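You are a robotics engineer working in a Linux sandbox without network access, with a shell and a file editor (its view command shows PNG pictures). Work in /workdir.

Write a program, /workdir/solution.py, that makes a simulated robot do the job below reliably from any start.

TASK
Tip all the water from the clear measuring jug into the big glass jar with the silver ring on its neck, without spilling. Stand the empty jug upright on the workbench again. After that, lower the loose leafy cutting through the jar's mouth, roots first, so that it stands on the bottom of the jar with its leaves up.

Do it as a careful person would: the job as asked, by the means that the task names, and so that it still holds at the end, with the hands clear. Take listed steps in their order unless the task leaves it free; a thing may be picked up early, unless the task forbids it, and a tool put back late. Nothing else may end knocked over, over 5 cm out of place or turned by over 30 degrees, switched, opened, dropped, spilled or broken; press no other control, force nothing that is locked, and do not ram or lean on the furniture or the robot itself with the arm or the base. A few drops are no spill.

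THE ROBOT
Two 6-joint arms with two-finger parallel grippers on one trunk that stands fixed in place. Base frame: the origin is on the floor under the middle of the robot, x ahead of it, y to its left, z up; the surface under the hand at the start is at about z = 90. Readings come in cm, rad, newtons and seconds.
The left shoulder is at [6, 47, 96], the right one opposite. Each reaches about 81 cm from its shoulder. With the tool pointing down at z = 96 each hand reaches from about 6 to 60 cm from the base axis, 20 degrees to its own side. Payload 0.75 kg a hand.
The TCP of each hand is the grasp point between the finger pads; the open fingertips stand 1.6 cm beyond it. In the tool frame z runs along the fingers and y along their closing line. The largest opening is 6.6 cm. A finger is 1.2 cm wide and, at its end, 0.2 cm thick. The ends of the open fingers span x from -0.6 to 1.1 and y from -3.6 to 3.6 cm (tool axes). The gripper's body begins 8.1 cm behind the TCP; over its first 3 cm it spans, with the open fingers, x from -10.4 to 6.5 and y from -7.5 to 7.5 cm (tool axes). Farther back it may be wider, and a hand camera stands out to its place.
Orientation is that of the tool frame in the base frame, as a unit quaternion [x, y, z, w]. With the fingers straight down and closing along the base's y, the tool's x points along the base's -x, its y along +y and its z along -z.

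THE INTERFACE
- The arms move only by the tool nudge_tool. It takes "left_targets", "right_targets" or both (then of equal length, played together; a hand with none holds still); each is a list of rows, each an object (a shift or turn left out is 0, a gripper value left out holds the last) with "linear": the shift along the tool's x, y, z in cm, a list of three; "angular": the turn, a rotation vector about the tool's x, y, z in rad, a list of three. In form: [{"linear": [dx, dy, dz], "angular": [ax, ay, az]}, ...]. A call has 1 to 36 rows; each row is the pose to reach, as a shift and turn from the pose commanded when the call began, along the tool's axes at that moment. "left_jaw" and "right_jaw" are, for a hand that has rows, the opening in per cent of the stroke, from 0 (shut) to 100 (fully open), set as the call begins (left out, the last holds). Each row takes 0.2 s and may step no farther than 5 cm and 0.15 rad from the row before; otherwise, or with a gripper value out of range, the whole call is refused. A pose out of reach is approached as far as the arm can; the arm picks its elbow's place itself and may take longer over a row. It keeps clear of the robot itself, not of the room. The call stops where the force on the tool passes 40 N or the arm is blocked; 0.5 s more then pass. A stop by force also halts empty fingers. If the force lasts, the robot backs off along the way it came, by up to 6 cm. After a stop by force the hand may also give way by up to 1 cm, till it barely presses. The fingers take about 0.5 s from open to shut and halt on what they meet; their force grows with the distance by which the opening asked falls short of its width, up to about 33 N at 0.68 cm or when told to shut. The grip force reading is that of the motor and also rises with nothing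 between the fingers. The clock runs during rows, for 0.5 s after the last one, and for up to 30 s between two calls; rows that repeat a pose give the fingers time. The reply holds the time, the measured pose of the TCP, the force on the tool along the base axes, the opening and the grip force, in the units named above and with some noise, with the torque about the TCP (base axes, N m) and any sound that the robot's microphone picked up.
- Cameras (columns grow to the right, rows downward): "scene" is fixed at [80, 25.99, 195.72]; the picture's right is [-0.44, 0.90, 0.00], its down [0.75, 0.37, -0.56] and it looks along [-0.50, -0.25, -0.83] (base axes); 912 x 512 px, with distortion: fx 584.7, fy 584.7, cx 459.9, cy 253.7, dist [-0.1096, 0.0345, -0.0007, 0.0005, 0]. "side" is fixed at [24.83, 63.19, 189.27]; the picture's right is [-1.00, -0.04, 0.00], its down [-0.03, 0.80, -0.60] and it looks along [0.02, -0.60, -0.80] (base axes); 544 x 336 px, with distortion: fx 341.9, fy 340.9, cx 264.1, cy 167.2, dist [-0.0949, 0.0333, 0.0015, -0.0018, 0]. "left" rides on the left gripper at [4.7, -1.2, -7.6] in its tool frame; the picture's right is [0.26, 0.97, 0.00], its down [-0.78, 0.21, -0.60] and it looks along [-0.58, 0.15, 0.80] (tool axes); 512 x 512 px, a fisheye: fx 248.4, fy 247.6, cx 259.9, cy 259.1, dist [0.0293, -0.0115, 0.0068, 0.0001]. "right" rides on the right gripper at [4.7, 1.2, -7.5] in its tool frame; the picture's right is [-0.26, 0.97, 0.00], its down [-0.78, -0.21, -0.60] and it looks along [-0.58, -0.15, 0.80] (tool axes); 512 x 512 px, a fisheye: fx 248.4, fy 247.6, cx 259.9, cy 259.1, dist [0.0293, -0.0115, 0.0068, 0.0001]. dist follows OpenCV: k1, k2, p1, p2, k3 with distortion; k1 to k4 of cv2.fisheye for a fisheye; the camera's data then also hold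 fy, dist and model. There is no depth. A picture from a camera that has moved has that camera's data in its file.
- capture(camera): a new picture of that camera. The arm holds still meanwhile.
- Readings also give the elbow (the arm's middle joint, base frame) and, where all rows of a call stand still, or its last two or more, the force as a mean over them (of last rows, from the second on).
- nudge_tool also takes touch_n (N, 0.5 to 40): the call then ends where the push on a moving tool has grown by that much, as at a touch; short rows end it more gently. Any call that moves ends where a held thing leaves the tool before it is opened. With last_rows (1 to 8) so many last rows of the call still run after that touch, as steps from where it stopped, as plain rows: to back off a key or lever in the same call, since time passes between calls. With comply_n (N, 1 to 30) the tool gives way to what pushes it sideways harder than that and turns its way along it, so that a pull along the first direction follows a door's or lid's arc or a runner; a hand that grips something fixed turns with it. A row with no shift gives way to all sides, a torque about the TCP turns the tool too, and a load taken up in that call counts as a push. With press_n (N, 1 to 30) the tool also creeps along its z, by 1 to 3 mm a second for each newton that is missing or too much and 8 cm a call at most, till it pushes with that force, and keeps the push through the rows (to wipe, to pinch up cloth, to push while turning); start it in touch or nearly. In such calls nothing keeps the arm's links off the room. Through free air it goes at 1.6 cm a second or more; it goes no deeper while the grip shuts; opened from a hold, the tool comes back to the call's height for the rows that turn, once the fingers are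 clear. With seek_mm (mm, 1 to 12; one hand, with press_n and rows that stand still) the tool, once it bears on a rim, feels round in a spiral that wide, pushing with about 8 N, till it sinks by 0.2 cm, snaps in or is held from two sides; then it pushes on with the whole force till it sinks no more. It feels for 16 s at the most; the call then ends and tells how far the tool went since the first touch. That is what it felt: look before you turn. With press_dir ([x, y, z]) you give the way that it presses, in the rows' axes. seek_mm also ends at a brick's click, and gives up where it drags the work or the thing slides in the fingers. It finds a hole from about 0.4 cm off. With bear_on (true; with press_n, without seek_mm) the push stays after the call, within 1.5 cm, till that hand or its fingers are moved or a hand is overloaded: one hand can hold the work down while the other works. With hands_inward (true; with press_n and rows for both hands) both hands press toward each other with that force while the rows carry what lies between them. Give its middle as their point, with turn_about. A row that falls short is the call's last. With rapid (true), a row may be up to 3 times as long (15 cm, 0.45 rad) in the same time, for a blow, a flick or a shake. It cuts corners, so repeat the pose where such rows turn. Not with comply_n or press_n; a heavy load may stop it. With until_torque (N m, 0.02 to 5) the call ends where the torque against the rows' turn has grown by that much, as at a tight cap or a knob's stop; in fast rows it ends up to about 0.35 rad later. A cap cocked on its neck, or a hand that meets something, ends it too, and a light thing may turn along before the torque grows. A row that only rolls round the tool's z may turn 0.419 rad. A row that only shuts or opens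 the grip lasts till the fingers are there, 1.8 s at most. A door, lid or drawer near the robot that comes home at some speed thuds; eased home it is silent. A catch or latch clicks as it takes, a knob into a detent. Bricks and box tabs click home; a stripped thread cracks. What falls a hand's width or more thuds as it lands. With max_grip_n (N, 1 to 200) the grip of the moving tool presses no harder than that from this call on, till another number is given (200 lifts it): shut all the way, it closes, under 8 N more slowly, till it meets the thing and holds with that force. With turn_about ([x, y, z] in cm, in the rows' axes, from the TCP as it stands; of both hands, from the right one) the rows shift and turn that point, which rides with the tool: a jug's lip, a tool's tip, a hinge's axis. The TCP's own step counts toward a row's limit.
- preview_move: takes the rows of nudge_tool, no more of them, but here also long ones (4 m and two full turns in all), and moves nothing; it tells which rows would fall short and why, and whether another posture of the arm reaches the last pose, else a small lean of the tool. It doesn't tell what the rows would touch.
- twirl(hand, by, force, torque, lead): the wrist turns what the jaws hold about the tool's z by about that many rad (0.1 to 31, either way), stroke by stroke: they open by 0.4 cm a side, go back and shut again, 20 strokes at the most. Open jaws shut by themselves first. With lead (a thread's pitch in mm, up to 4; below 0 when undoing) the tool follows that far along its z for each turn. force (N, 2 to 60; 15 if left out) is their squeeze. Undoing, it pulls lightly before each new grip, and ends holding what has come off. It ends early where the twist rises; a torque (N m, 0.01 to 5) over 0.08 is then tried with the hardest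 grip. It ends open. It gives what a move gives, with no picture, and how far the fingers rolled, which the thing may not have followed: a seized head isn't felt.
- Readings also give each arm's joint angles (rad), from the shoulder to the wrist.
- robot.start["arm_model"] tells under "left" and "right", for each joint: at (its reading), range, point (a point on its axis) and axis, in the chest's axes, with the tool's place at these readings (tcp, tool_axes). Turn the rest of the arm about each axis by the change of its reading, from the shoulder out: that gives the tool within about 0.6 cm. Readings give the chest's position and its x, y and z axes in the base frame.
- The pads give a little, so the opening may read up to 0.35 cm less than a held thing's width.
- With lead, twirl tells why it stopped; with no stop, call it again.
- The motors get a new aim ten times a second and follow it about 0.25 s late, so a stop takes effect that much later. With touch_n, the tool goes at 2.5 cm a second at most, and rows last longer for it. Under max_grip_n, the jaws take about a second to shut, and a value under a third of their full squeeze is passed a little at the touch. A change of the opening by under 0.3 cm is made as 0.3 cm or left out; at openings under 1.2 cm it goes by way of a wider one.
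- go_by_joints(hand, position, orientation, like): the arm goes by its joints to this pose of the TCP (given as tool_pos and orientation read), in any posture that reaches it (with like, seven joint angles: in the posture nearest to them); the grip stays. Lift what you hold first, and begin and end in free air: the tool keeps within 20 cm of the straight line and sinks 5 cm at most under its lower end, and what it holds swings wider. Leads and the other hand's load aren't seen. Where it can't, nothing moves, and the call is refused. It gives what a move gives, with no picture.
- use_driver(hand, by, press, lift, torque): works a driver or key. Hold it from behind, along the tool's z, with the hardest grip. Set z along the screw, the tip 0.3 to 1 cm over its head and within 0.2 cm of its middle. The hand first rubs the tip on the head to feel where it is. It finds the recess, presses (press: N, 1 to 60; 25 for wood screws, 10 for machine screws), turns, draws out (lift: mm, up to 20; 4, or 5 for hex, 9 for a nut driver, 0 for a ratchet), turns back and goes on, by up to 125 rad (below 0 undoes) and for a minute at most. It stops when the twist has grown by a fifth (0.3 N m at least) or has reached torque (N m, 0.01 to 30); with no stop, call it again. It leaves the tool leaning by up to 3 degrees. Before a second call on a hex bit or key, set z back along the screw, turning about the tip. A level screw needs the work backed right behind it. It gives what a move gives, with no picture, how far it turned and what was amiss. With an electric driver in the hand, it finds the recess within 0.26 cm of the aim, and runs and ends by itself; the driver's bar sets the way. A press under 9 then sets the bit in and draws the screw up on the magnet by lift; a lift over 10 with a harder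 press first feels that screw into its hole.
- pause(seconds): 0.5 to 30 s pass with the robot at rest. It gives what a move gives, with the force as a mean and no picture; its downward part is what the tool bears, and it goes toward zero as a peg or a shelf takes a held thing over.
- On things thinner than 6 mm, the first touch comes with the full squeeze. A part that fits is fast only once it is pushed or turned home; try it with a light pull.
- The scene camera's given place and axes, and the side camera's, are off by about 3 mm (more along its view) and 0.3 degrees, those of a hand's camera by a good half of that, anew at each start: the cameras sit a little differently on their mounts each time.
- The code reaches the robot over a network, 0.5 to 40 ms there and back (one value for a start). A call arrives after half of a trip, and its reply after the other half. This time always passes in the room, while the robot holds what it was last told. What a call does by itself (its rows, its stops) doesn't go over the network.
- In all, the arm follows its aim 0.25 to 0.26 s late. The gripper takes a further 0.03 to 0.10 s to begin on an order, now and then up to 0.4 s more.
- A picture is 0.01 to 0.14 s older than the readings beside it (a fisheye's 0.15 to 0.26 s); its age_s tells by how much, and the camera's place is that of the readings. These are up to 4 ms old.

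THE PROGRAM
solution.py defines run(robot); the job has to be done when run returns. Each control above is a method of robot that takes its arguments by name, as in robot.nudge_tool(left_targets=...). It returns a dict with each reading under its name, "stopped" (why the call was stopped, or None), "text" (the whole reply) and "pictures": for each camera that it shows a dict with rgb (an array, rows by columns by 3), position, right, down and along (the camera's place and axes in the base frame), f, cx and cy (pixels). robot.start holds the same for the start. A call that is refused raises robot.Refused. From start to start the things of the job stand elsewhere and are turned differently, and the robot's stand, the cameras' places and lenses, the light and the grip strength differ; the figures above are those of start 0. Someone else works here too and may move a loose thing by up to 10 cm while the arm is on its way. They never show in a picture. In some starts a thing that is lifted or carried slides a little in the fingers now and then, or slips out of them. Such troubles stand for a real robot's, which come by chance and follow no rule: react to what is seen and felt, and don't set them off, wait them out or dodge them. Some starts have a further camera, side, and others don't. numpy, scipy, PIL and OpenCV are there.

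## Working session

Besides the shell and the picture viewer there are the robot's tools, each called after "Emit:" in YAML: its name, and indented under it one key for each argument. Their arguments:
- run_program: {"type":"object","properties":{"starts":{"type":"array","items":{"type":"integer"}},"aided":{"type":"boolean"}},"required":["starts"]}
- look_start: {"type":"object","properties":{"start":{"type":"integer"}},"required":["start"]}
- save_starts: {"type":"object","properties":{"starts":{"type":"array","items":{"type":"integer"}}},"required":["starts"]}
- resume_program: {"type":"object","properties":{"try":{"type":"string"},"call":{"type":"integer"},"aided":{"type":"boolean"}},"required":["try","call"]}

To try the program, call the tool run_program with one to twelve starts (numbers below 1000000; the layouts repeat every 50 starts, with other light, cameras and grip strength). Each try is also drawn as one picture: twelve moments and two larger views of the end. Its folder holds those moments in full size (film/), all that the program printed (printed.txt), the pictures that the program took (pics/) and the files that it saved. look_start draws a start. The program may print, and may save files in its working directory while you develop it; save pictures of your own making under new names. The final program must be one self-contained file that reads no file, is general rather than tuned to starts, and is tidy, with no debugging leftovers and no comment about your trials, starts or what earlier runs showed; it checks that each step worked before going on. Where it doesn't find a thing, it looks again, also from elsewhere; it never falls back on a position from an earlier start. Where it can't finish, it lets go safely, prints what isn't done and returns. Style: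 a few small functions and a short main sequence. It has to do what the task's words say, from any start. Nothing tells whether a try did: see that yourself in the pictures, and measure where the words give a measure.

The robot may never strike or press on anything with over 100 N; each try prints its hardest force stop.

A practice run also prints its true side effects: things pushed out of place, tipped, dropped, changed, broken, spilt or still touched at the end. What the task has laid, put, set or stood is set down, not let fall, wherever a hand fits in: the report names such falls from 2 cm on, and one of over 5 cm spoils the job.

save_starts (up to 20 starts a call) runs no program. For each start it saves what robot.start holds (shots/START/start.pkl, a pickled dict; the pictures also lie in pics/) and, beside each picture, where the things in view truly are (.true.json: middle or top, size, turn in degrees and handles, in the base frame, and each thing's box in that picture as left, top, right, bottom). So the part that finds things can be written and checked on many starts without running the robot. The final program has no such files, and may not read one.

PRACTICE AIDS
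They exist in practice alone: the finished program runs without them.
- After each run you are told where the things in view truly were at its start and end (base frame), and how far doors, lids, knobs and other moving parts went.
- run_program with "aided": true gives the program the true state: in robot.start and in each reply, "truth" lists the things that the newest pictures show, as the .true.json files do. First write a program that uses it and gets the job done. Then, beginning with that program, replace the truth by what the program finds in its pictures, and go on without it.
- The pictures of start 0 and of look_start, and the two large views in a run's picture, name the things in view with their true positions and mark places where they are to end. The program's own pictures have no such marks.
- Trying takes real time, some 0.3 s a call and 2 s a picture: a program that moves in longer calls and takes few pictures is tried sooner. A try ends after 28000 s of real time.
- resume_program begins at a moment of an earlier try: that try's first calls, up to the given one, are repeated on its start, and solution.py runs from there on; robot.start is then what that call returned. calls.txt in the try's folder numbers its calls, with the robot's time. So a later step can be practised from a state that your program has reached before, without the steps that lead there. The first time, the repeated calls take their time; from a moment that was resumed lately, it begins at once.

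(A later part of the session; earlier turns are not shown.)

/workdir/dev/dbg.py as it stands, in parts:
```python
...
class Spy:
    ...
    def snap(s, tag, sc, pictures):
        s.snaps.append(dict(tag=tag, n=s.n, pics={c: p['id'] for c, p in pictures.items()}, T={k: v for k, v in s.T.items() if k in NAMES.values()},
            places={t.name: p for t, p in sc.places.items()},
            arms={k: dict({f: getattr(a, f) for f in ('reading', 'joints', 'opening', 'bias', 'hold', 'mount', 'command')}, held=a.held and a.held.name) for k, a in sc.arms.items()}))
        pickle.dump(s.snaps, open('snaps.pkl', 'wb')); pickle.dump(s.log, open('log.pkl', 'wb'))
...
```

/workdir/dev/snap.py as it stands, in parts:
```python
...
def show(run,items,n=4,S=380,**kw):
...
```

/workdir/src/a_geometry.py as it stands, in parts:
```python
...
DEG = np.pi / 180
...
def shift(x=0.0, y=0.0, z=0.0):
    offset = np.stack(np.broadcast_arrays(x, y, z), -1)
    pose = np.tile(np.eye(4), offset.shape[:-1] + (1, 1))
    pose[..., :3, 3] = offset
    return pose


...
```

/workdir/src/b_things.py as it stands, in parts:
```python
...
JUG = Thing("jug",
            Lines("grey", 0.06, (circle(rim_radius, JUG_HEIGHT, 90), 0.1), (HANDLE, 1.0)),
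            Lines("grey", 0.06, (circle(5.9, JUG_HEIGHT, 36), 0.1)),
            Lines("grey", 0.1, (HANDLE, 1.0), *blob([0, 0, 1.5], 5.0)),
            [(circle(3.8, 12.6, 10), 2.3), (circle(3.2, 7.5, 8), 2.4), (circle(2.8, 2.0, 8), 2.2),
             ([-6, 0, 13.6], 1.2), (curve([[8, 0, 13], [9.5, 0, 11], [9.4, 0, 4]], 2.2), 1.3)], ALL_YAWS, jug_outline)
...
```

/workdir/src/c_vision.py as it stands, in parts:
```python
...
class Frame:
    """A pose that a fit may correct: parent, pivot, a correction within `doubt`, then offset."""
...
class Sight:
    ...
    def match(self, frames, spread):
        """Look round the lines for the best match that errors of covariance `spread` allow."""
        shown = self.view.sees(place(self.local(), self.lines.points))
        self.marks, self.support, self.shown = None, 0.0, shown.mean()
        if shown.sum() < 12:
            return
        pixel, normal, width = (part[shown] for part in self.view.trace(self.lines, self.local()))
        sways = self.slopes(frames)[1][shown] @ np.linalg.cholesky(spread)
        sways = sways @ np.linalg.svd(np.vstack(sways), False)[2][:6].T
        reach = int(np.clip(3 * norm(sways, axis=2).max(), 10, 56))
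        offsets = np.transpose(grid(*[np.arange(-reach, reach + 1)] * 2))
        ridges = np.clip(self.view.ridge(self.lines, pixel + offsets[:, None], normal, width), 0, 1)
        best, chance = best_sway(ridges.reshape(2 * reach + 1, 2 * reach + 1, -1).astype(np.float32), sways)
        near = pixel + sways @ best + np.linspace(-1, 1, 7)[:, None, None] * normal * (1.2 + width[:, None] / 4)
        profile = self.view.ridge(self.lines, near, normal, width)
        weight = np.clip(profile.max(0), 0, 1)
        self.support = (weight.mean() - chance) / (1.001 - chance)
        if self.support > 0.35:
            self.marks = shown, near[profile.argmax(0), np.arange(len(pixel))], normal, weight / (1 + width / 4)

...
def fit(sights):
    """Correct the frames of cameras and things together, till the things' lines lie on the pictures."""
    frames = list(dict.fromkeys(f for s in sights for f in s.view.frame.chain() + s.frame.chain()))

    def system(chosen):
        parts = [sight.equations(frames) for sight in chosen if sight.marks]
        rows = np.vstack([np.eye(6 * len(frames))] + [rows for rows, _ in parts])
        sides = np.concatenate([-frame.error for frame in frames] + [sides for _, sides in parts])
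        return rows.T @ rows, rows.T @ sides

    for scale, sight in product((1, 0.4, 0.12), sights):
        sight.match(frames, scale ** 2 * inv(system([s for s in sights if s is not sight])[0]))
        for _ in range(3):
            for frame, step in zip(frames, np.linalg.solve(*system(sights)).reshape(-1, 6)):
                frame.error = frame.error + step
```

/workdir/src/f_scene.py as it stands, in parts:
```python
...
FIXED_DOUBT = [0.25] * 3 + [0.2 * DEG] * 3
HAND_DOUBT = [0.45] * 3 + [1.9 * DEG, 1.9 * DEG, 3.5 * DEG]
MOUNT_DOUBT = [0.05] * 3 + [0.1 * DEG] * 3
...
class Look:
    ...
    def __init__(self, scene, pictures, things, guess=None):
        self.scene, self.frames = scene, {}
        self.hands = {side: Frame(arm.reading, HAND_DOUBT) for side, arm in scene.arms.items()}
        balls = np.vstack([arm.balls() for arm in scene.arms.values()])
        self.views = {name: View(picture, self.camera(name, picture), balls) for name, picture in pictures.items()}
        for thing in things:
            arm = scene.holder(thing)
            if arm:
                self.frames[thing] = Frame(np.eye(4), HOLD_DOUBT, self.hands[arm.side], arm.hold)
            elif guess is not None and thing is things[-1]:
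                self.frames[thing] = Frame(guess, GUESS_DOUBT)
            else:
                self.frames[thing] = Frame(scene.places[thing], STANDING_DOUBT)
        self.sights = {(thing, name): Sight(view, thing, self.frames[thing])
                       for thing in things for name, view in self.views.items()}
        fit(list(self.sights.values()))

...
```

```bash
cd /workdir; python - <<'E'
p='src/c_vision.py'; s=open(p).read()
s=s.replace('''    for scale, sight in product((1, 0.4, 0.12), sights):
        sight.match(frames, scale ** 2 * inv(system([s for s in sights if s is not sight])[0]))
''','''    for sight in sights:
        sight.match(frames, np.eye(6 * len(frames)))
        sight.marks = None
    sights = sorted((s for s in sights if s.support > 0.3), key=lambda s: (1 - s.support) / s.shown)
    for scale, sight in product((1, 0.3), sights):
        sight.match(frames, scale ** 2 * inv(system([s for s in sights if s is not sight])[0]))
''').replace("if self.support > 0.35:","if self.support > 0.5:")
open(p,'w').write(s)
p='src/f_scene.py'; s=open(p).read()
s=s.replace("HAND_DOUBT = [0.45] * 3 + [1.9 * DEG, 1.9 * DEG, 3.5 * DEG]","HAND_DOUBT = [0.4] * 3 + [2.2 * DEG, 2.2 * DEG, 3.2 * DEG]")
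s=s.replace("Frame(arm.reading, HAND_DOUBT)","Frame(arm.reading @ shift(z=-10), HAND_DOUBT, offset=shift(z=10))")
open(p,'w').write(s)
E
cat > dev/v10.py <<'E'
exec(open('/workdir/dev/snap.py').read())
t=time.time()
show('012_start3',[(0,JUG,'l'),(6,JUG,'r'),(7,JUG,'r'),(8,JUG,'r'),(10,JUG,'r'),(11,JUG,'r')],n=3,S=520,gain=1.6); print(time.time()-t)
E
python dev/v10.py
```

```text
5.122760057449341
```

View /workdir/pics/a.png

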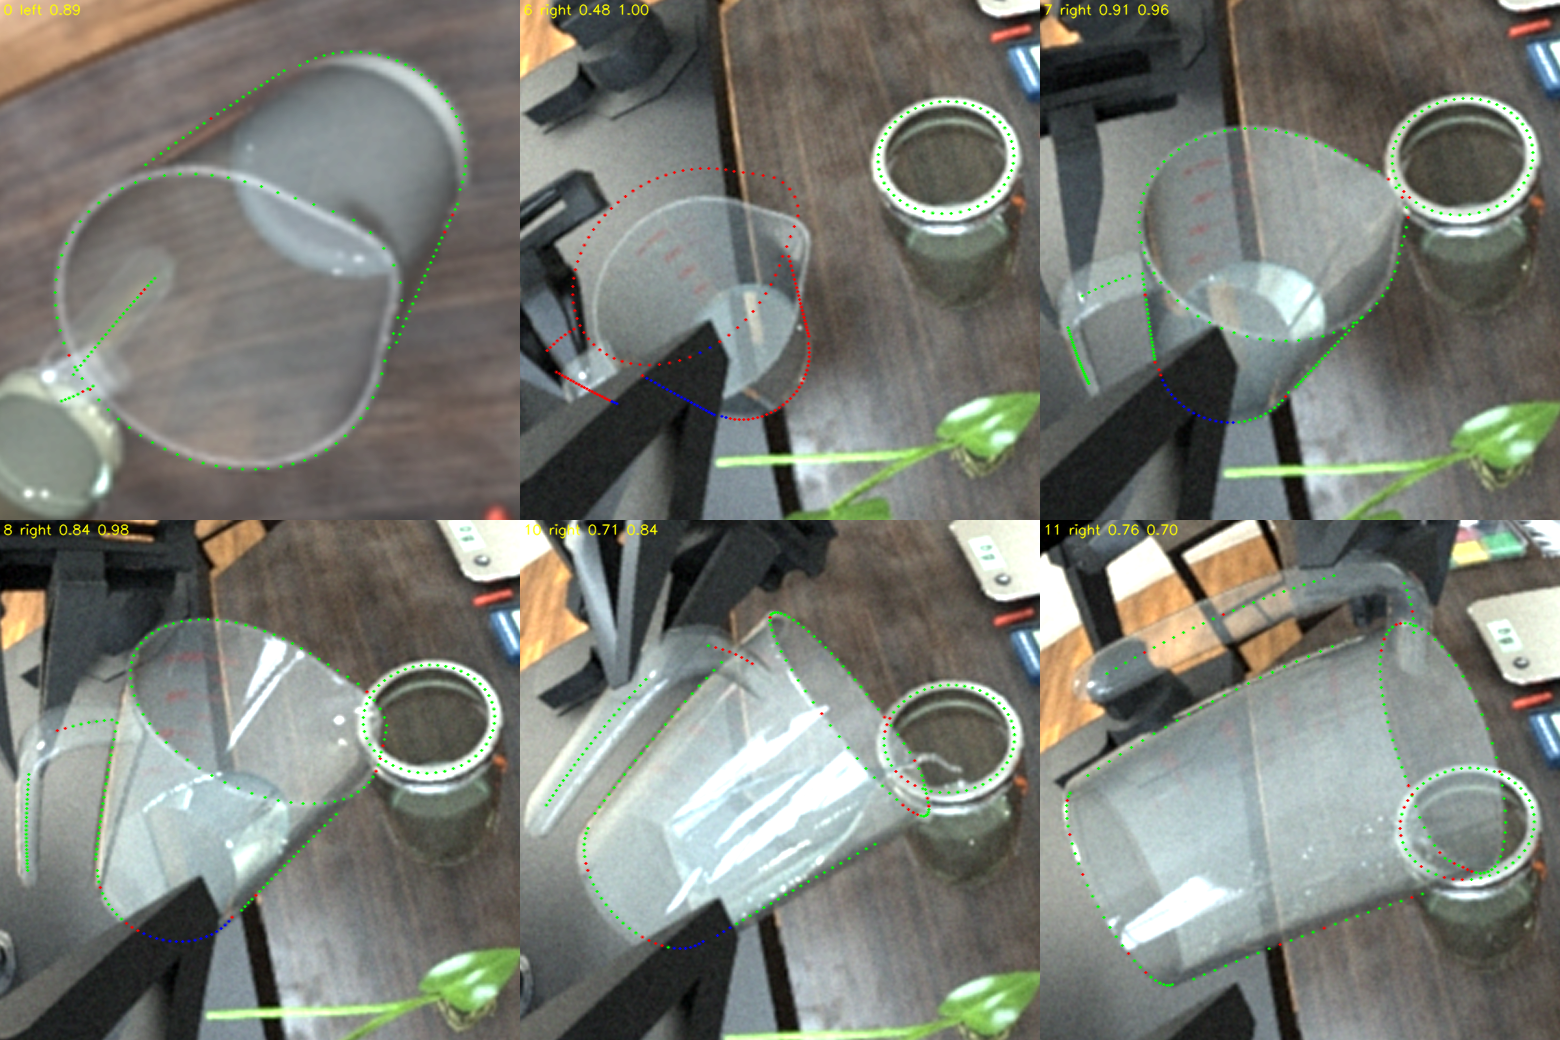

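```bash
cd /workdir; ls; ls src dev runs | head -120; wc -l src/*; cat mk.sh
```

```text
__pycache__
crop.py
dev
mk.sh
pics
runs
shots
solution.py
src
src_v1
start0
tab.py
dev:
base.py
clut.py
cutviews.pkl
data.py
dbg.py
e1.py
e2.py
e3.py
e4.py
e5.py
e6.py
fake.py
fitcut.py
fitjug.py
h.py
jugviews.pkl
lib.py
p1.py
p2.py
p3.py
p4.py
p5.py
p6.py
p7.py
p8.py
snap.py
t1.py
t2.py
t3.py
t4.py
t5.py
t6.py
t7.py
t8.py
t9.py
v1.py
v10.py
v2.py
v3.py
v4.py
v5.py
v6.py
v7.py
v8.py
v9.py
vox.npy

runs:
003_start0
004_start13
005_start4
006_start4
007_start18
008_start13
008_start7
009_start12
009_start21
009_start3
009_start9
010_start21
011_start21
012_start3

src:
a_geometry.py
b_things.py
c_vision.py
d_kinematics.py
e_arm.py
f_scene.py
g_plan.py
h_steps.py
   85 src/a_geometry.py
   98 src/b_things.py
  199 src/c_vision.py
   78 src/d_kinematics.py
   79 src/e_arm.py
   97 src/f_scene.py
  196 src/g_plan.py
  207 src/h_steps.py
 1039 total
#!/bin/bash
# mk.sh [0|1|final]
cd /workdir
if [ "$1" = final ]; then cat src/*.py > solution.py; else (cat src/*.py; echo "CHEAT=$1"; cat dev/h.py) > solution.py; fi
python -m py_compile solution.py && wc -l solution.py
```

```bash
cd /workdir; cat src/a_*.py src/b_*.py src/c_*.py
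```

```text
"""Pour the jug into the jar, stand the jug down again, then stand the cutting in the jar.

Things are found by fitting line models to the pictures. Grasps and paths are chosen with a
model of the arm. Units are cm and rad; a pose is a 4 x 4 matrix in the base frame.
"""
from collections import namedtuple
from contextlib import suppress
from itertools import product

import cv2
import numpy as np
from numpy.linalg import inv, norm
from scipy import ndimage
from scipy.interpolate import CubicSpline
from scipy.optimize import least_squares
from scipy.spatial.transform import Rotation

DEG = np.pi / 180
BENCH = 90.0


class Trouble(Exception):
    """A step could not be done."""


# ---------------------------------------------------------------- poses

def shift(x=0.0, y=0.0, z=0.0):
    offset = np.stack(np.broadcast_arrays(x, y, z), -1)
    pose = np.tile(np.eye(4), offset.shape[:-1] + (1, 1))
    pose[..., :3, 3] = offset
    return pose


def turn(axis, angle):
    i, j = {"x": (1, 2), "y": (2, 0), "z": (0, 1)}[axis]
    pose = np.tile(np.eye(4), np.shape(angle) + (1, 1))
    pose[..., i, i] = pose[..., j, j] = np.cos(angle)
    pose[..., j, i] = np.sin(angle)
    pose[..., i, j] = -np.sin(angle)
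    return pose


def from_vector(vector):
    """The pose for a shift and a rotation vector."""
    vector = np.asarray(vector, float)
    pose = shift(*vector[..., :3].T)
    pose[..., :3, :3] = Rotation.from_rotvec(vector[..., 3:]).as_matrix()
    return pose


def to_vector(pose):
    return np.concatenate([pose[..., :3, 3], Rotation.from_matrix(pose[..., :3, :3]).as_rotvec()], -1)


def place(pose, points):
    """Points (n x 3) moved by one pose or by each of several."""
    return points @ np.swapaxes(pose[..., :3, :3], -1, -2) + pose[..., None, :3, 3]


def wrap(angle):
    return (angle + np.pi) % (2 * np.pi) - np.pi


def heading(pose):
    return np.arctan2(pose[1, 0], pose[0, 0])


def lean(pose):
    return np.arccos(np.clip(pose[2, 2], -1, 1))


def standing(x, y, yaw=0.0):
    return shift(x, y, BENCH) @ turn("z", yaw)


def line(start, end, count):
    """Poses evenly spaced from start to end."""
    return start @ from_vector(np.linspace(0, 1, count)[:, None] * to_vector(inv(start) @ end))


def grid(*axes):
    return [a.ravel() for a in np.meshgrid(*axes, indexing="ij")]


# ---------------------------------------------------------------- the things

def curve(knots, spacing):
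    knots = np.array(knots, float)
    run = np.r_[0, np.cumsum(norm(np.diff(knots, axis=0), axis=1))]
    return CubicSpline(run, knots, bc_type="natural")(np.linspace(0, run[-1], int(run[-1] / spacing) + 1))


def circle(radius, z, count, span=np.pi):
    angle = np.linspace(-span, span, count, endpoint=False) + span / count
    radius = radius(abs(angle)) if callable(radius) else radius
    return np.c_[radius * np.cos(angle), radius * np.sin(angle), np.full(count, z)]


def blob(centre, radius):
    """A round patch, as three short wide lines that cross."""
    return [(centre + np.outer([-0.15, 0.15], radius * axis), radius) for axis in np.eye(3)]


class Lines:
    """Lines, given as (points, half width), that stand out in one channel by about `contrast`. Edges have no width."""

    def __init__(self, channel, contrast, *lines):
        self.channel, self.contrast = channel, contrast
        self.points = np.vstack([points for points, _ in lines])
        steps = np.vstack([np.gradient(points, axis=0) for points, _ in lines])
        self.ahead = self.points + 0.2 * steps / norm(steps, axis=1)[:, None]
        self.radius = np.concatenate([np.full(len(points), radius) for points, radius in lines])


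class Thing:
    """`lines` give its pose, `core` its place at any yaw, `patches` confirm it, `balls` are its bulk.

    `outline` gives finer lines for an eye at a known place in the thing's frame.
    """

    def __init__(self, name, lines, core, patches, balls, yaws, outline=None):
        self.name, self.lines, self.core, self.patches, self.yaws = name, lines, core, patches, yaws
        self.outline = outline or (lambda eye: lines)
        self.balls = np.vstack([np.c_[np.atleast_2d(p), np.full(len(np.atleast_2d(p)), r)] for p, r in balls])


def wall_radius(z):
    return 4.85 + 0.075 * z


def jug_outline(eye):
    """The rim, the two sides, the near half of the foot and the handle."""
    facing = np.arctan2(eye[1], eye[0])
    spread = np.arccos(np.clip(wall_radius(eye[2]) / np.hypot(*eye[:2]), -0.9, 0.9))
    heights = np.linspace(1, 11.5, 22)
    side = np.c_[wall_radius(heights), 0 * heights, heights]
    sides = [(place(pose, side), 0) for pose in turn("z", facing + np.array([-spread, spread]))]
    foot = place(turn("z", facing + np.pi * (eye[2] < 0)), circle(4.7, 0.1, 30, spread if eye[2] > 0 else np.pi - spread))
    across = np.arctan2(eye[1], eye[0] - BAR[0, 0])
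    return Lines("grey", 0.06, (circle(rim_radius, JUG_HEIGHT, 70), 0), *sides, (foot, 0),
                 (HANDLE, 1.0), (BAR, np.hypot(1.05 * np.cos(across), 0.5 * np.sin(across))))


def rim_radius(angle):
    """The jug's rim, by the angle from its handle; the spout lies opposite."""
    return np.interp(angle / DEG, [120, 135, 147, 155, 162, 168, 174, 180],
                     [5.86, 5.9, 6.01, 6.25, 6.57, 6.9, 7.05, 7.08])


JUG_HEIGHT, JAR_HEIGHT, JAR_FLOOR = 14.45, 17.4, 0.4
LIP = np.array([-7.05, 0.0, JUG_HEIGHT])
HANDLE = curve([[6.6, 0, 13.5], [7.6, 0, 13.45], [8.7, 0, 13.2]], 0.3)
BAR = curve([[9.6, 0, 11], [9.5, 0, 7.5], [9.3, 0, 4]], 0.3)
STEMS = [
    [[0.19, 0.52, 2.5], [0.64, 0.39, 7], [0.8, 0.02, 12], [0.37, -0.25, 17], [-0.08, -0.56, 21], [-0.31, -0.73, 23.5]],
    [[0.87, 0.12, 2.5], [0.87, 0.14, 7.3], [0.31, 0.38, 11.9], [-0.68, -0.54, 16.35], [-2.07, -1.42, 19.15],
     [-4.13, -3.1, 23.1]],
    [[-0.59, 0, 2.5], [-0.52, 0.03, 7], [-0.8, -0.39, 12], [-1.76, -1.13, 16], [-3.08, -1.64, 18.2],
     [-4.5, -2, 19.26], [-8, -2.5, 20.2], [-12.2, -3.14, 21.2]]]
LEAVES = np.array([[0.1, -0.7, 25.3], [-5.8, -5.3, 25.3]])
ALL_YAWS = np.arange(0, 360, 6) * DEG

JUG = Thing("jug",
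            Lines("grey", 0.06, (circle(rim_radius, JUG_HEIGHT, 90), 0.1), (HANDLE, 1.0)),
            Lines("grey", 0.06, (circle(5.9, JUG_HEIGHT, 36), 0.1)),
            Lines("grey", 0.1, (HANDLE, 1.0), *blob([0, 0, 1.5], 5.0)),
            [(circle(3.8, 12.6, 10), 2.3), (circle(3.2, 7.5, 8), 2.4), (circle(2.8, 2.0, 8), 2.2),
             ([-6, 0, 13.6], 1.2), (curve([[8, 0, 13], [9.5, 0, 11], [9.4, 0, 4]], 2.2), 1.3)], ALL_YAWS, jug_outline)
JAR = Thing("jar",
            Lines("grey", 0.3, (circle(3.97, JAR_HEIGHT, 48), 0.36)),
            Lines("grey", 0.3, (circle(3.97, JAR_HEIGHT, 24), 0.36)),
            Lines("green", 0.03, *blob([0, 0, 1.5], 5.0)),
            [(circle(3.3, 16.3, 12), 1.2), (circle(2.5, 12.5, 8), 2.5), ([[0, 0, 8], [0, 0, 4]], 5.0)], [0.0])
CUTTING = Thing("cutting",
                Lines("green", 0.05, *[(curve(stem, 0.6), 0.2) for stem in STEMS]),
                Lines("green", 0.05, (curve([[0.2, 0.2, 4], [0.1, 0, 13]], 0.7), 0.8), *blob([0, 0, 2], 3.0)),
                Lines("green", 0.08, *blob([0, 0, 2], 3.0), *blob(LEAVES[0], 1.8), *blob(LEAVES[1], 2.8)),
                [([0, 0, 2], 3.0), (curve([[0, 0, 6], [0.2, 0, 13], [-0.1, -0.5, 22]], 2.5), 1.2),
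                 (curve(STEMS[1][3:], 2), 0.6), (curve(STEMS[2][3:], 1.8), 0.6),
                 (LEAVES[0], 2.0), (LEAVES[1], 2.9)], ALL_YAWS)


# ---------------------------------------------------------------- seeing

class Frame:
    """A pose that a fit may correct: parent, pivot, a correction within `doubt`, then offset."""

    def __init__(self, pivot, doubt, parent=None, offset=np.eye(4)):
        self.pivot, self.doubt, self.parent, self.offset = pivot, np.array(doubt), parent, offset
        self.error = np.zeros(6)

    def chain(self):
        return [self] + (self.parent.chain() if self.parent else [])

    def pose(self, errors=None):
        error = errors[self] if errors else self.error
        own = self.pivot @ from_vector(error * self.doubt) @ self.offset
        return self.parent.pose(errors) @ own if self.parent else own


def camera_pose(picture):
    axes = Rotation.from_matrix(np.array([picture[k] for k in ("right", "down", "along")], float).T)
    return from_vector(np.r_[picture["position"], axes.as_rotvec()])


def unhidden(eye, points, balls):
    """Which points no ball hides from the eye."""
    balls = balls[norm(balls[:, :3] - eye, axis=1) > balls[:, 3] + 0.5]
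    distance = norm(points - eye, axis=1)[:, None]
    along = (points - eye) / distance @ (balls[:, :3] - eye).T
    hit = np.sum((balls[:, :3] - eye) ** 2, 1) - along ** 2 < (0.9 * balls[:, 3]) ** 2
    return ~np.any(hit & (along > 0) & (along < distance), 1)


class View:
    """A picture and its camera's frame; `balls` are the robot's parts, which hide what lies behind them."""

    def __init__(self, picture, frame, balls):
        self.frame, self.size = frame, np.array(picture["rgb"].shape[1::-1])
        self.focal = np.array([picture["f"], picture.get("fy", picture["f"])])
        self.centre = np.array([picture["cx"], picture["cy"]])
        self.dist = np.r_[picture.get("dist", []), np.zeros(5)]
        self.fisheye = picture.get("model") == "fisheye"
        self.balls = place_balls(inv(frame.pose()), balls)
        rgb = cv2.GaussianBlur(picture["rgb"].astype(np.float32), (0, 0), 0.8 if self.fisheye else 0.65)
        grey = rgb.mean(2)
        green = (rgb[..., 1] - (rgb[..., 0] + rgb[..., 2]) / 2) / (cv2.blur(grey, (7, 7)) + 25)
        grey = np.log(grey + 15)
        self.maps = {"grey": grey, "green": green, "slope": 2 * np.dstack(np.gradient(grey)[::-1])}

    def pixels(self, points):
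        """The pixels of points given in the camera's frame."""
        k, x, y, z = self.dist, points[..., 0], points[..., 1], points[..., 2]
        if self.fisheye:
            off = np.hypot(x, y) + 1e-9
            angle = np.arctan2(off, z)
            scale = angle * np.polyval([k[3], k[2], k[1], k[0], 1], angle ** 2) / off
            u, v = x * scale, y * scale
        else:
            x, y = x / z, y / z
            r2 = x * x + y * y
            scale = np.polyval([k[4], k[1], k[0], 1], r2)
            u = x * scale + 2 * k[2] * x * y + k[3] * (r2 + 2 * x * x)
            v = y * scale + 2 * k[3] * x * y + k[2] * (r2 + 2 * y * y)
        return np.stack([u, v], -1) * self.focal + self.centre

    def sees(self, points):
        """Which points, given in the camera's frame, lie in the picture and are not hidden."""
        pixel, distance = self.pixels(points), norm(points, axis=-1)
        inside = np.all((pixel > 4) & (pixel < self.size - 5), -1) & (points[:, 2] > 0.49 * distance)
        return inside & unhidden(np.zeros(3), points, self.balls)

    def trace(self, lines, local):
        """Pixels, normals and half widths of lines at poses given in the camera's frame."""
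        points = place(local, lines.points)
        pixel = self.pixels(points)
        step = self.pixels(place(local, lines.ahead)) - pixel
        normal = step[..., ::-1] * [1, -1] / (norm(step, axis=-1, keepdims=True) + 1e-9)
        return pixel, normal, lines.radius * self.focal[0] / norm(points, axis=-1)

    def ridge(self, lines, pixel, normal, width):
        """How a band of that half width stands out from both its sides, or an edge of none; 1 is a plain line."""
        def at(offset, channel=lines.channel):
            where = (pixel + normal * offset[..., None]).astype(np.float32)
            return cv2.remap(self.maps[channel], where, None, cv2.INTER_LINEAR, borderMode=cv2.BORDER_REPLICATE)
        middle, flank = (at(0.6 * width) + at(-0.6 * width) + at(0 * width)) / 3, 1.15 * width + 1.7
        band = middle - np.maximum(at(flank), at(-flank))
        if np.all(width > 0):
            return band / lines.contrast
        slope = at(0 * width, "slope").view(np.complex64)[..., 0] * (normal @ [1, -1j])
        return np.where(width > 0, band, abs(slope.real) - abs(slope.imag)) / lines.contrast

    def support(self, lines, poses):
        """For each pose, the share of the lines that the picture bears out."""
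        parts = np.array_split(inv(self.frame.pose()) @ poses, len(poses) // 3000 + 1)
        return np.concatenate([np.clip(self.ridge(lines, *self.trace(lines, p)), -0.4, 1).mean(1) for p in parts])


def likeness(thing, view, poses):
    return 0.7 * view.support(thing.lines, poses) + 0.3 * view.support(thing.patches, poses)


def candidates(thing, view):
    """The likeliest poses in one picture of a thing that stands on the bench."""
    xs, ys = np.arange(16, 70, 0.3), np.arange(-60, 60, 0.3)
    spots = standing(*grid(xs, ys))
    shown = view.sees(place(inv(view.frame.pose()), spots[:, :3, 3] + thing.core.points.mean(0)))
    score = np.full(len(spots), -1.0)
    score[shown] = view.support(thing.core, spots[shown])
    score = score.reshape(len(xs), len(ys))
    peaks = np.argwhere(score == ndimage.maximum_filter(score, 9))
    near, best = np.arange(-0.9, 1, 0.225), []
    for i, j in peaks[np.argsort(-score[tuple(peaks.T)])[:6]]:
        poses = standing(*grid(xs[i] + near, ys[j] + near, thing.yaws))
        like = likeness(thing, view, poses)
        best.append((like.max(), poses[like.argmax()]))
    return [pose for _, pose in sorted(best, key=lambda pair: -pair[0])[:2]]


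class Sight:
    """One thing in one view, with the marks where the picture has its lines."""

    def __init__(self, view, thing, frame):
        self.view, self.frame = view, frame
        self.lines = thing.outline(inv(self.local())[:3, 3])
        self.marks, self.support, self.shown = None, 0.0, 0.0

    def local(self, errors=None):
        return inv(self.view.frame.pose(errors)) @ self.frame.pose(errors)

    def slopes(self, frames):
        """The lines' pixels, and how they move with each error of the frames."""
        steps = 1e-3 * np.eye(6 * len(frames) + 1)[:, 1:]
        errors = {frame: frame.error + steps[:, 6 * i:6 * i + 6] for i, frame in enumerate(frames)}
        pixel = self.view.pixels(place(self.local(errors), self.lines.points))
        return pixel[0], np.moveaxis(pixel[1:] - pixel[0], 0, -1) / 1e-3

    def match(self, frames, spread):
        """Look round the lines for the best match that errors of covariance `spread` allow."""
        shown = self.view.sees(place(self.local(), self.lines.points))
        self.marks, self.support, self.shown = None, 0.0, shown.mean()
        if shown.sum() < 12:
            return
        pixel, normal, width = (part[shown] for part in self.view.trace(self.lines, self.local()))
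        sways = self.slopes(frames)[1][shown] @ np.linalg.cholesky(spread)
        sways = sways @ np.linalg.svd(np.vstack(sways), False)[2][:6].T
        reach = int(np.clip(3 * norm(sways, axis=2).max(), 10, 56))
        offsets = np.transpose(grid(*[np.arange(-reach, reach + 1)] * 2))
        ridges = np.clip(self.view.ridge(self.lines, pixel + offsets[:, None], normal, width), 0, 1)
        best, chance = best_sway(ridges.reshape(2 * reach + 1, 2 * reach + 1, -1).astype(np.float32), sways)
        near = pixel + sways @ best + np.linspace(-1, 1, 7)[:, None, None] * normal * (1.2 + width[:, None] / 4)
        profile = self.view.ridge(self.lines, near, normal, width)
        weight = np.clip(profile.max(0), 0, 1)
        self.support = (weight.mean() - chance) / (1.001 - chance)
        if self.support > 0.5:
            self.marks = shown, near[profile.argmax(0), np.arange(len(pixel))], normal, weight / (1 + width / 4)

    def equations(self, frames):
        """Weighted rows and right-hand sides that pull the lines onto their marks."""
        shown, marks, normal, weight = self.marks
        pixel, slopes = self.slopes(frames)
        miss = np.sum((marks - pixel[shown]) * normal, -1)
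        weight = weight / np.sqrt(1 + np.minimum(miss * weight, 4 * np.median(abs(miss)) + 3) ** 2)
        return np.einsum("nik,ni,n->nk", slopes[shown], normal, weight), miss * weight


def best_sway(ridges, sways):
    """The mix of sways that lays the lines on the highest ridges round them, and the score of mere chance."""
    rng, middle, each = np.random.default_rng(0), len(ridges) // 2, np.arange(len(sways))
    size = norm(sways, axis=(0, 1)) / np.sqrt(len(sways))
    tried = 1.3 * rng.standard_normal((int(min(60 * np.prod(1 + size / 1.5), 16000)), len(size)))
    for slack in 3, 2, 1, 0:
        wide = cv2.dilate(ridges, np.ones((2 * slack + 1, 2 * slack + 1)))
        column, row = np.clip(np.rint(tried @ sways.transpose(1, 2, 0)).astype(int) + middle, 0, 2 * middle)
        top = tried[np.argsort(0.003 * np.sum(tried ** 2, 1) - wide[column, row, each].mean(1))[:60]]
        jitter = np.linspace(0, 1, 40)[:, None, None] * np.minimum(0.7 * slack / size, 0.7)
        tried = np.vstack(top + jitter * rng.standard_normal((40,) + top.shape))
    return top[0], cv2.dilate(ridges, np.ones((2, 2))).mean()


def fit(sights):
    """Correct the frames of cameras and things together, till the things' lines lie on the pictures."""
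    frames = list(dict.fromkeys(f for s in sights for f in s.view.frame.chain() + s.frame.chain()))

    def system(chosen):
        parts = [sight.equations(frames) for sight in chosen if sight.marks]
        rows = np.vstack([np.eye(6 * len(frames))] + [rows for rows, _ in parts])
        sides = np.concatenate([-frame.error for frame in frames] + [sides for _, sides in parts])
        return rows.T @ rows, rows.T @ sides

    for sight in sights:
        sight.match(frames, np.eye(6 * len(frames)))
        sight.marks = None
    sights = sorted((s for s in sights if s.support > 0.3), key=lambda s: (1 - s.support) / s.shown)
    for scale, sight in product((1, 0.3), sights):
        sight.match(frames, scale ** 2 * inv(system([s for s in sights if s is not sight])[0]))
        for _ in range(3):
            for frame, step in zip(frames, np.linalg.solve(*system(sights)).reshape(-1, 6)):
                frame.error = frame.error + step
```

```bash
cd /workdir; cat src/d_*.py src/e_*.py src/f_*.py
```

```text
# ---------------------------------------------------------------- the arm's model

SHOULDER = {"left": np.array([6.0, 47.0, 96.0]), "right": np.array([6.0, -47.0, 96.0])}
JOINT_SIGN = {"left": np.array([-1, 1, 1, -1, 1, -1]), "right": np.ones(6)}
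LOWEST = np.array([-3.05, -1.81, 0.035, -3.05, 0.12, -3.05])
HIGHEST = np.array([3.05, 1.22, 3.1, 3.05, 2.2, 3.05])
UPPER_ARM, FOREARM, HAND = np.array([5.96, 0.0, 30.0]), 30.0, 19.97
LEVEL = turn("y", np.pi / 2)
STROKE = 6.6


def links(side, joints):
    """The poses of elbow, wrist and tool."""
    q = np.moveaxis(joints, -1, 0)
    elbow = shift(*SHOULDER[side]) @ turn("z", q[0]) @ turn("y", q[1]) @ shift(*UPPER_ARM) @ turn("y", q[2] - np.pi / 2)
    wrist = elbow @ shift(FOREARM) @ turn("x", q[3]) @ turn("y", q[4])
    return elbow, wrist, wrist @ turn("x", q[5]) @ shift(HAND) @ LEVEL


def solve(side, path):
    """Joints along tool paths (..., n, 4, 4); the wrist always stays bent the same way."""
    wrist = path[..., :3, 3] - HAND * path[..., :3, 2] - SHOULDER[side]
    upper, offset = norm(UPPER_ARM), np.arctan2(UPPER_ARM[0], UPPER_ARM[2])
    out, distance = norm(wrist[..., :2], axis=-1), norm(wrist, axis=-1)
    fold = np.arccos(np.clip((distance ** 2 - upper ** 2 - FOREARM ** 2) / (2 * upper * FOREARM), -1, 1))
    swing = np.arctan2(wrist[..., 1], wrist[..., 0])
    tip = np.arctan2(out, wrist[..., 2]) - np.arctan2(FOREARM * np.sin(fold), upper + FOREARM * np.cos(fold)) - offset
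    rest = turn("y", np.pi / 2 - tip - fold - offset) @ turn("z", -swing) @ path @ inv(LEVEL)
    twist = np.unwrap(np.arctan2(rest[..., 1, 0], -rest[..., 2, 0]))
    roll = np.unwrap(np.arctan2(rest[..., 0, 1], rest[..., 0, 2]))
    return np.stack([swing, tip, fold + offset, twist, np.arccos(np.clip(rest[..., 0, 0], -1, 1)), roll], -1)


def ease_of(joints):
    """How well the arm can work at these joints: 1 with ease, 0 just about, less not at all."""
    tip, fold = np.exp(1j * joints[..., 1]), np.exp(1j * joints[..., 2])
    wrist = tip * (complex(UPPER_ARM[2], UPPER_ARM[0]) + FOREARM * fold)
    stops = np.minimum(joints - LOWEST, HIGHEST - joints).min(-1)
    return np.min([(stops - 0.08) / 0.25, (norm(UPPER_ARM) + FOREARM - abs(wrist) - 0.8) / 3, (wrist.imag - 6) / 6], 0)


def gripper_balls(opening):
    y = opening / 2
    fingers = [(x, s * (y + out), z, r) for s in (-1, 1) for x, out, z, r in
               [(0, 0.2, 1.0, 0.6), (0, 0.6, -0.3, 1.0), (0, 1.1, -2, 1.6), (1.3, 1.4, -4.3, 1.6), (-1.3, 1.4, -4.3, 1.6),
                (1.5, 2.6, -5.8, 1.6), (-1.5, 2.6, -5.8, 1.6)]]
    rail = [(0, y, -8.3, 2.5) for y in (-6, -3, 0, 3, 6)]
    cameras = [(5, 0, -7.8, 2.0), (-5, 0, -12, 2.0), (-8.5, 0, -11.5, 3.2)]
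    return np.array(fingers + rail + cameras + [(-1, 0, -12, 3.0), (0, 0, -16, 3.5), (0, 0, -20, 3.6)])


def place_balls(pose, balls):
    centres = place(pose, balls[:, :3])
    return np.concatenate([centres, np.broadcast_to(balls[:, 3:], centres.shape[:-1] + (1,))], -1)


def arm_balls(side, joints, tool_balls):
    """The balls of forearm and tool."""
    elbow, _, tool = links(side, joints)
    forearm = np.array([(x, 0, 0, 3.6) for x in range(0, 30, 5)])
    return np.concatenate([place_balls(elbow, forearm), place_balls(tool, tool_balls)], -2)


def shoulder_balls(side, joints):
    """The balls of the arm's foot and upper arm."""
    turret = shift(*SHOULDER[side]) @ turn("z", joints[..., 0])
    foot = place_balls(turret, np.array([(0, 0, -2, 7.5), (0, 0, -9, 10.0)]))
    upper = place_balls(turret @ turn("y", joints[..., 1]), np.array([(0, 0, z, 3.8) for z in range(8, 31, 5)]))
    return np.concatenate([foot, upper], -2)


def gap(balls, others):
    """The least distance between balls (..., n, 4) and others (..., m, 4)."""
    squares = (np.sum(balls[..., :, None, :3] ** 2, -1) + np.sum(others[..., None, :, :3] ** 2, -1)
               - 2 * balls[..., :3] @ np.swapaxes(others[..., :3], -1, -2))
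    return np.min(np.sqrt(np.maximum(squares, 0)) - balls[..., :, None, 3] - others[..., None, :, 3], axis=(-1, -2))


# ---------------------------------------------------------------- moving

FAST, CAREFUL, SLOW = (3.5, 0.12), (1.6, 0.06), (0.6, 0.03)


def timed(path, pace):
    """Rows along a path that start and end gently; `pace` is the most cm and rad in a row."""
    steps = to_vector(inv(path[:-1]) @ path[1:])
    cost = np.maximum(norm(steps[:, :3], axis=1) / pace[0], norm(steps[:, 3:], axis=1) / pace[1])
    spent = np.r_[0, np.cumsum(cost + 1e-6)]
    count = int(spent[-1]) + 3
    speed = np.minimum(np.minimum(np.arange(count) + 1, count - np.arange(count)), 3)
    index = np.interp(spent[-1] * np.cumsum(speed) / speed.sum(), spent, np.arange(len(path)))
    first = np.minimum(index.astype(int), len(steps) - 1)
    return path[first] @ from_vector(steps[first] * (index - first)[:, None])


class Arm:
    """One arm. `bias` leads from the tool's reading to its true pose, `hold` from there to what it holds."""

    def __init__(self, robot, side):
        self.robot, self.side = robot, side
        self.note(robot.start)
        self.command, self.bias = self.reading, np.eye(4)
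        self.mount = inv(self.reading) @ camera_pose(robot.start["pictures"][side])
        self.held, self.hold, self.trail = None, None, []

    def note(self, reply):
        rotation = Rotation.from_quat(reply[self.side + "_orientation"]).as_rotvec()
        self.reading = from_vector(np.r_[reply[self.side + "_tool_pos"], rotation])
        self.joints = np.delete(reply[self.side + "_joint angles"], 2) * JOINT_SIGN[self.side]
        self.opening = reply[self.side + "_grip_width"]

    @property
    def pose(self):
        return self.reading @ self.bias

    def balls(self):
        tool = place_balls(self.bias, gripper_balls(self.opening))
        return np.vstack([arm_balls(self.side, self.joints, tool), shoulder_balls(self.side, self.joints)])

    def send(self, poses, **options):
        """One call through commanded poses."""
        rows = [{"linear": v[:3].tolist(), "angular": v[3:].tolist()} for v in to_vector(inv(self.command) @ poses)]
        reply = self.robot.nudge_tool(**{self.side + "_targets": rows}, **options)
        self.note(reply)
        self.command = self.reading if reply["stopped"] else poses[-1]
        if reply["stopped"]:
            raise Trouble(f"the {self.side} arm was stopped: {reply['stopped']}")

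    def play(self, commands, pace):
        rows = timed(np.concatenate([[self.command], commands]), pace)
        for part in np.array_split(rows, (len(rows) - 1) // min(36, int(2.8 / pace[1])) + 1):
            self.send(part)

    def follow(self, path, pace=CAREFUL):
        """Take the true tool through poses, keeping the lead that the command has on the reading."""
        path = np.reshape(path, (-1, 4, 4)) @ inv(self.bias)
        path[:, :3, 3] += self.command[:3, 3] - self.reading[:3, 3]
        path[:, :3, :3] = self.command[:3, :3] @ self.reading[:3, :3].T @ path[:, :3, :3]
        self.play(path, pace)

    def settle(self, target, within=0.15):
        for _ in range(4):
            miss = to_vector(inv(self.pose) @ target)
            if norm(miss[:3]) < within and norm(miss[3:]) < 4 * within * DEG:
                break
            self.follow(target, SLOW)

    def swing(self, stops):
        """Go straight from one set of joint angles to the next."""
        joints = np.vstack([np.linspace(a, b, 25)[1:] for a, b in zip([self.joints, *stops], stops)])
        self.play(links(self.side, joints)[2], FAST)
        self.bias = np.eye(4)

    def jaws(self, opening):
        self.send(np.array([self.command] * 5), **{self.side + "_jaw": 100 * opening / STROKE})


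# ---------------------------------------------------------------- what is where

FIXED_DOUBT = [0.25] * 3 + [0.2 * DEG] * 3
HAND_DOUBT = [0.4] * 3 + [2.2 * DEG, 2.2 * DEG, 3.2 * DEG]
MOUNT_DOUBT = [0.05] * 3 + [0.1 * DEG] * 3
STANDING_DOUBT = [0.8, 0.8, 0.1, 0.2 * DEG, 0.2 * DEG, 5 * DEG]
GUESS_DOUBT = [1.8, 1.8, 0.1, 0.2 * DEG, 0.2 * DEG, 6 * DEG]
HOLD_DOUBT = [0.3, 0.15, 0.3] + [3 * DEG] * 3


class Look:
    """Things fitted to a set of pictures, from where they are believed to be or from a guess."""

    def __init__(self, scene, pictures, things, guess=None):
        self.scene, self.frames = scene, {}
        self.hands = {side: Frame(arm.reading @ shift(z=-10), HAND_DOUBT, offset=shift(z=10)) for side, arm in scene.arms.items()}
        balls = np.vstack([arm.balls() for arm in scene.arms.values()])
        self.views = {name: View(picture, self.camera(name, picture), balls) for name, picture in pictures.items()}
        for thing in things:
            arm = scene.holder(thing)
            if arm:
                self.frames[thing] = Frame(np.eye(4), HOLD_DOUBT, self.hands[arm.side], arm.hold)
            elif guess is not None and thing is things[-1]:
                self.frames[thing] = Frame(guess, GUESS_DOUBT)
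            else:
                self.frames[thing] = Frame(scene.places[thing], STANDING_DOUBT)
        self.sights = {(thing, name): Sight(view, thing, self.frames[thing])
                       for thing in things for name, view in self.views.items()}
        fit(list(self.sights.values()))

    def camera(self, name, picture):
        if name in self.hands:
            return Frame(self.scene.arms[name].mount, MOUNT_DOUBT, self.hands[name])
        return Frame(camera_pose(picture), FIXED_DOUBT)

    def cameras(self, thing):
        """The cameras that bear the thing out."""
        return [name for name in self.views if self.sights[thing, name].marks]

    def evidence(self, thing):
        pose = self.frames[thing].pose()[None]
        return sum(self.sights[thing, name].shown * (likeness(thing, self.views[name], pose)[0] + self.sights[thing, name].support)
                   for name in self.cameras(thing))

    def keep(self):
        used = {frame for sight in self.sights.values() if sight.marks for frame in sight.view.frame.chain() + sight.frame.chain()}
        for side, arm in self.scene.arms.items():
            if self.hands[side] in used:
                arm.bias = inv(arm.reading) @ self.hands[side].pose()
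        for thing, frame in self.frames.items():
            arm = self.scene.holder(thing)
            if not arm:
                self.scene.places[thing] = frame.pose()
            elif frame in used:
                arm.hold = inv(arm.pose) @ frame.pose()
        return self


class Scene:
    """The two arms and where the things are believed to be."""

    def __init__(self, robot):
        self.robot = robot
        self.arms = {side: Arm(robot, side) for side in SHOULDER}
        self.eye, self.places = np.array(robot.start["pictures"]["scene"]["position"]), {}

    def where(self, thing):
        holder = self.holder(thing)
        return holder.pose @ holder.hold if holder else self.places[thing]

    def holder(self, thing):
        return next((arm for arm in self.arms.values() if arm.held is thing), None)

    def other(self, arm):
        return next(other for other in self.arms.values() if other is not arm)

    def travel(self, arm, goal):
        if np.max(abs(goal - arm.joints)) > 0.06:
            arm.swing(route(Room(self, arm.side), arm.joints, goal, arm.opening))

    def capture(self):
        reply = self.robot.pause(seconds=0.5)
        for arm in self.arms.values():
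            arm.note(reply)
        return {name: self.robot.capture(camera=name)["pictures"][name] for name in ("scene", *self.arms)}

    def look(self, thing):
        """Measure the thing and the jar afresh."""
        return Look(self, self.capture(), [JAR, thing]).keep()

    def find(self, pictures, thing):
        """Search the pictures for a standing thing; it counts as found where two cameras agree."""
        things = [JAR, thing] if JAR in self.places and thing is not JAR else [thing]
        guesses = [pose for view in Look(self, pictures, []).views.values() for pose in candidates(thing, view)]
        guesses += [self.places[thing]] if thing in self.places else []
        best = max((Look(self, pictures, things, guess) for guess in guesses), key=lambda look: look.evidence(thing))
        return len(best.cameras(thing)) > 1 and best.evidence(thing) > 1.2 and best.keep()
```

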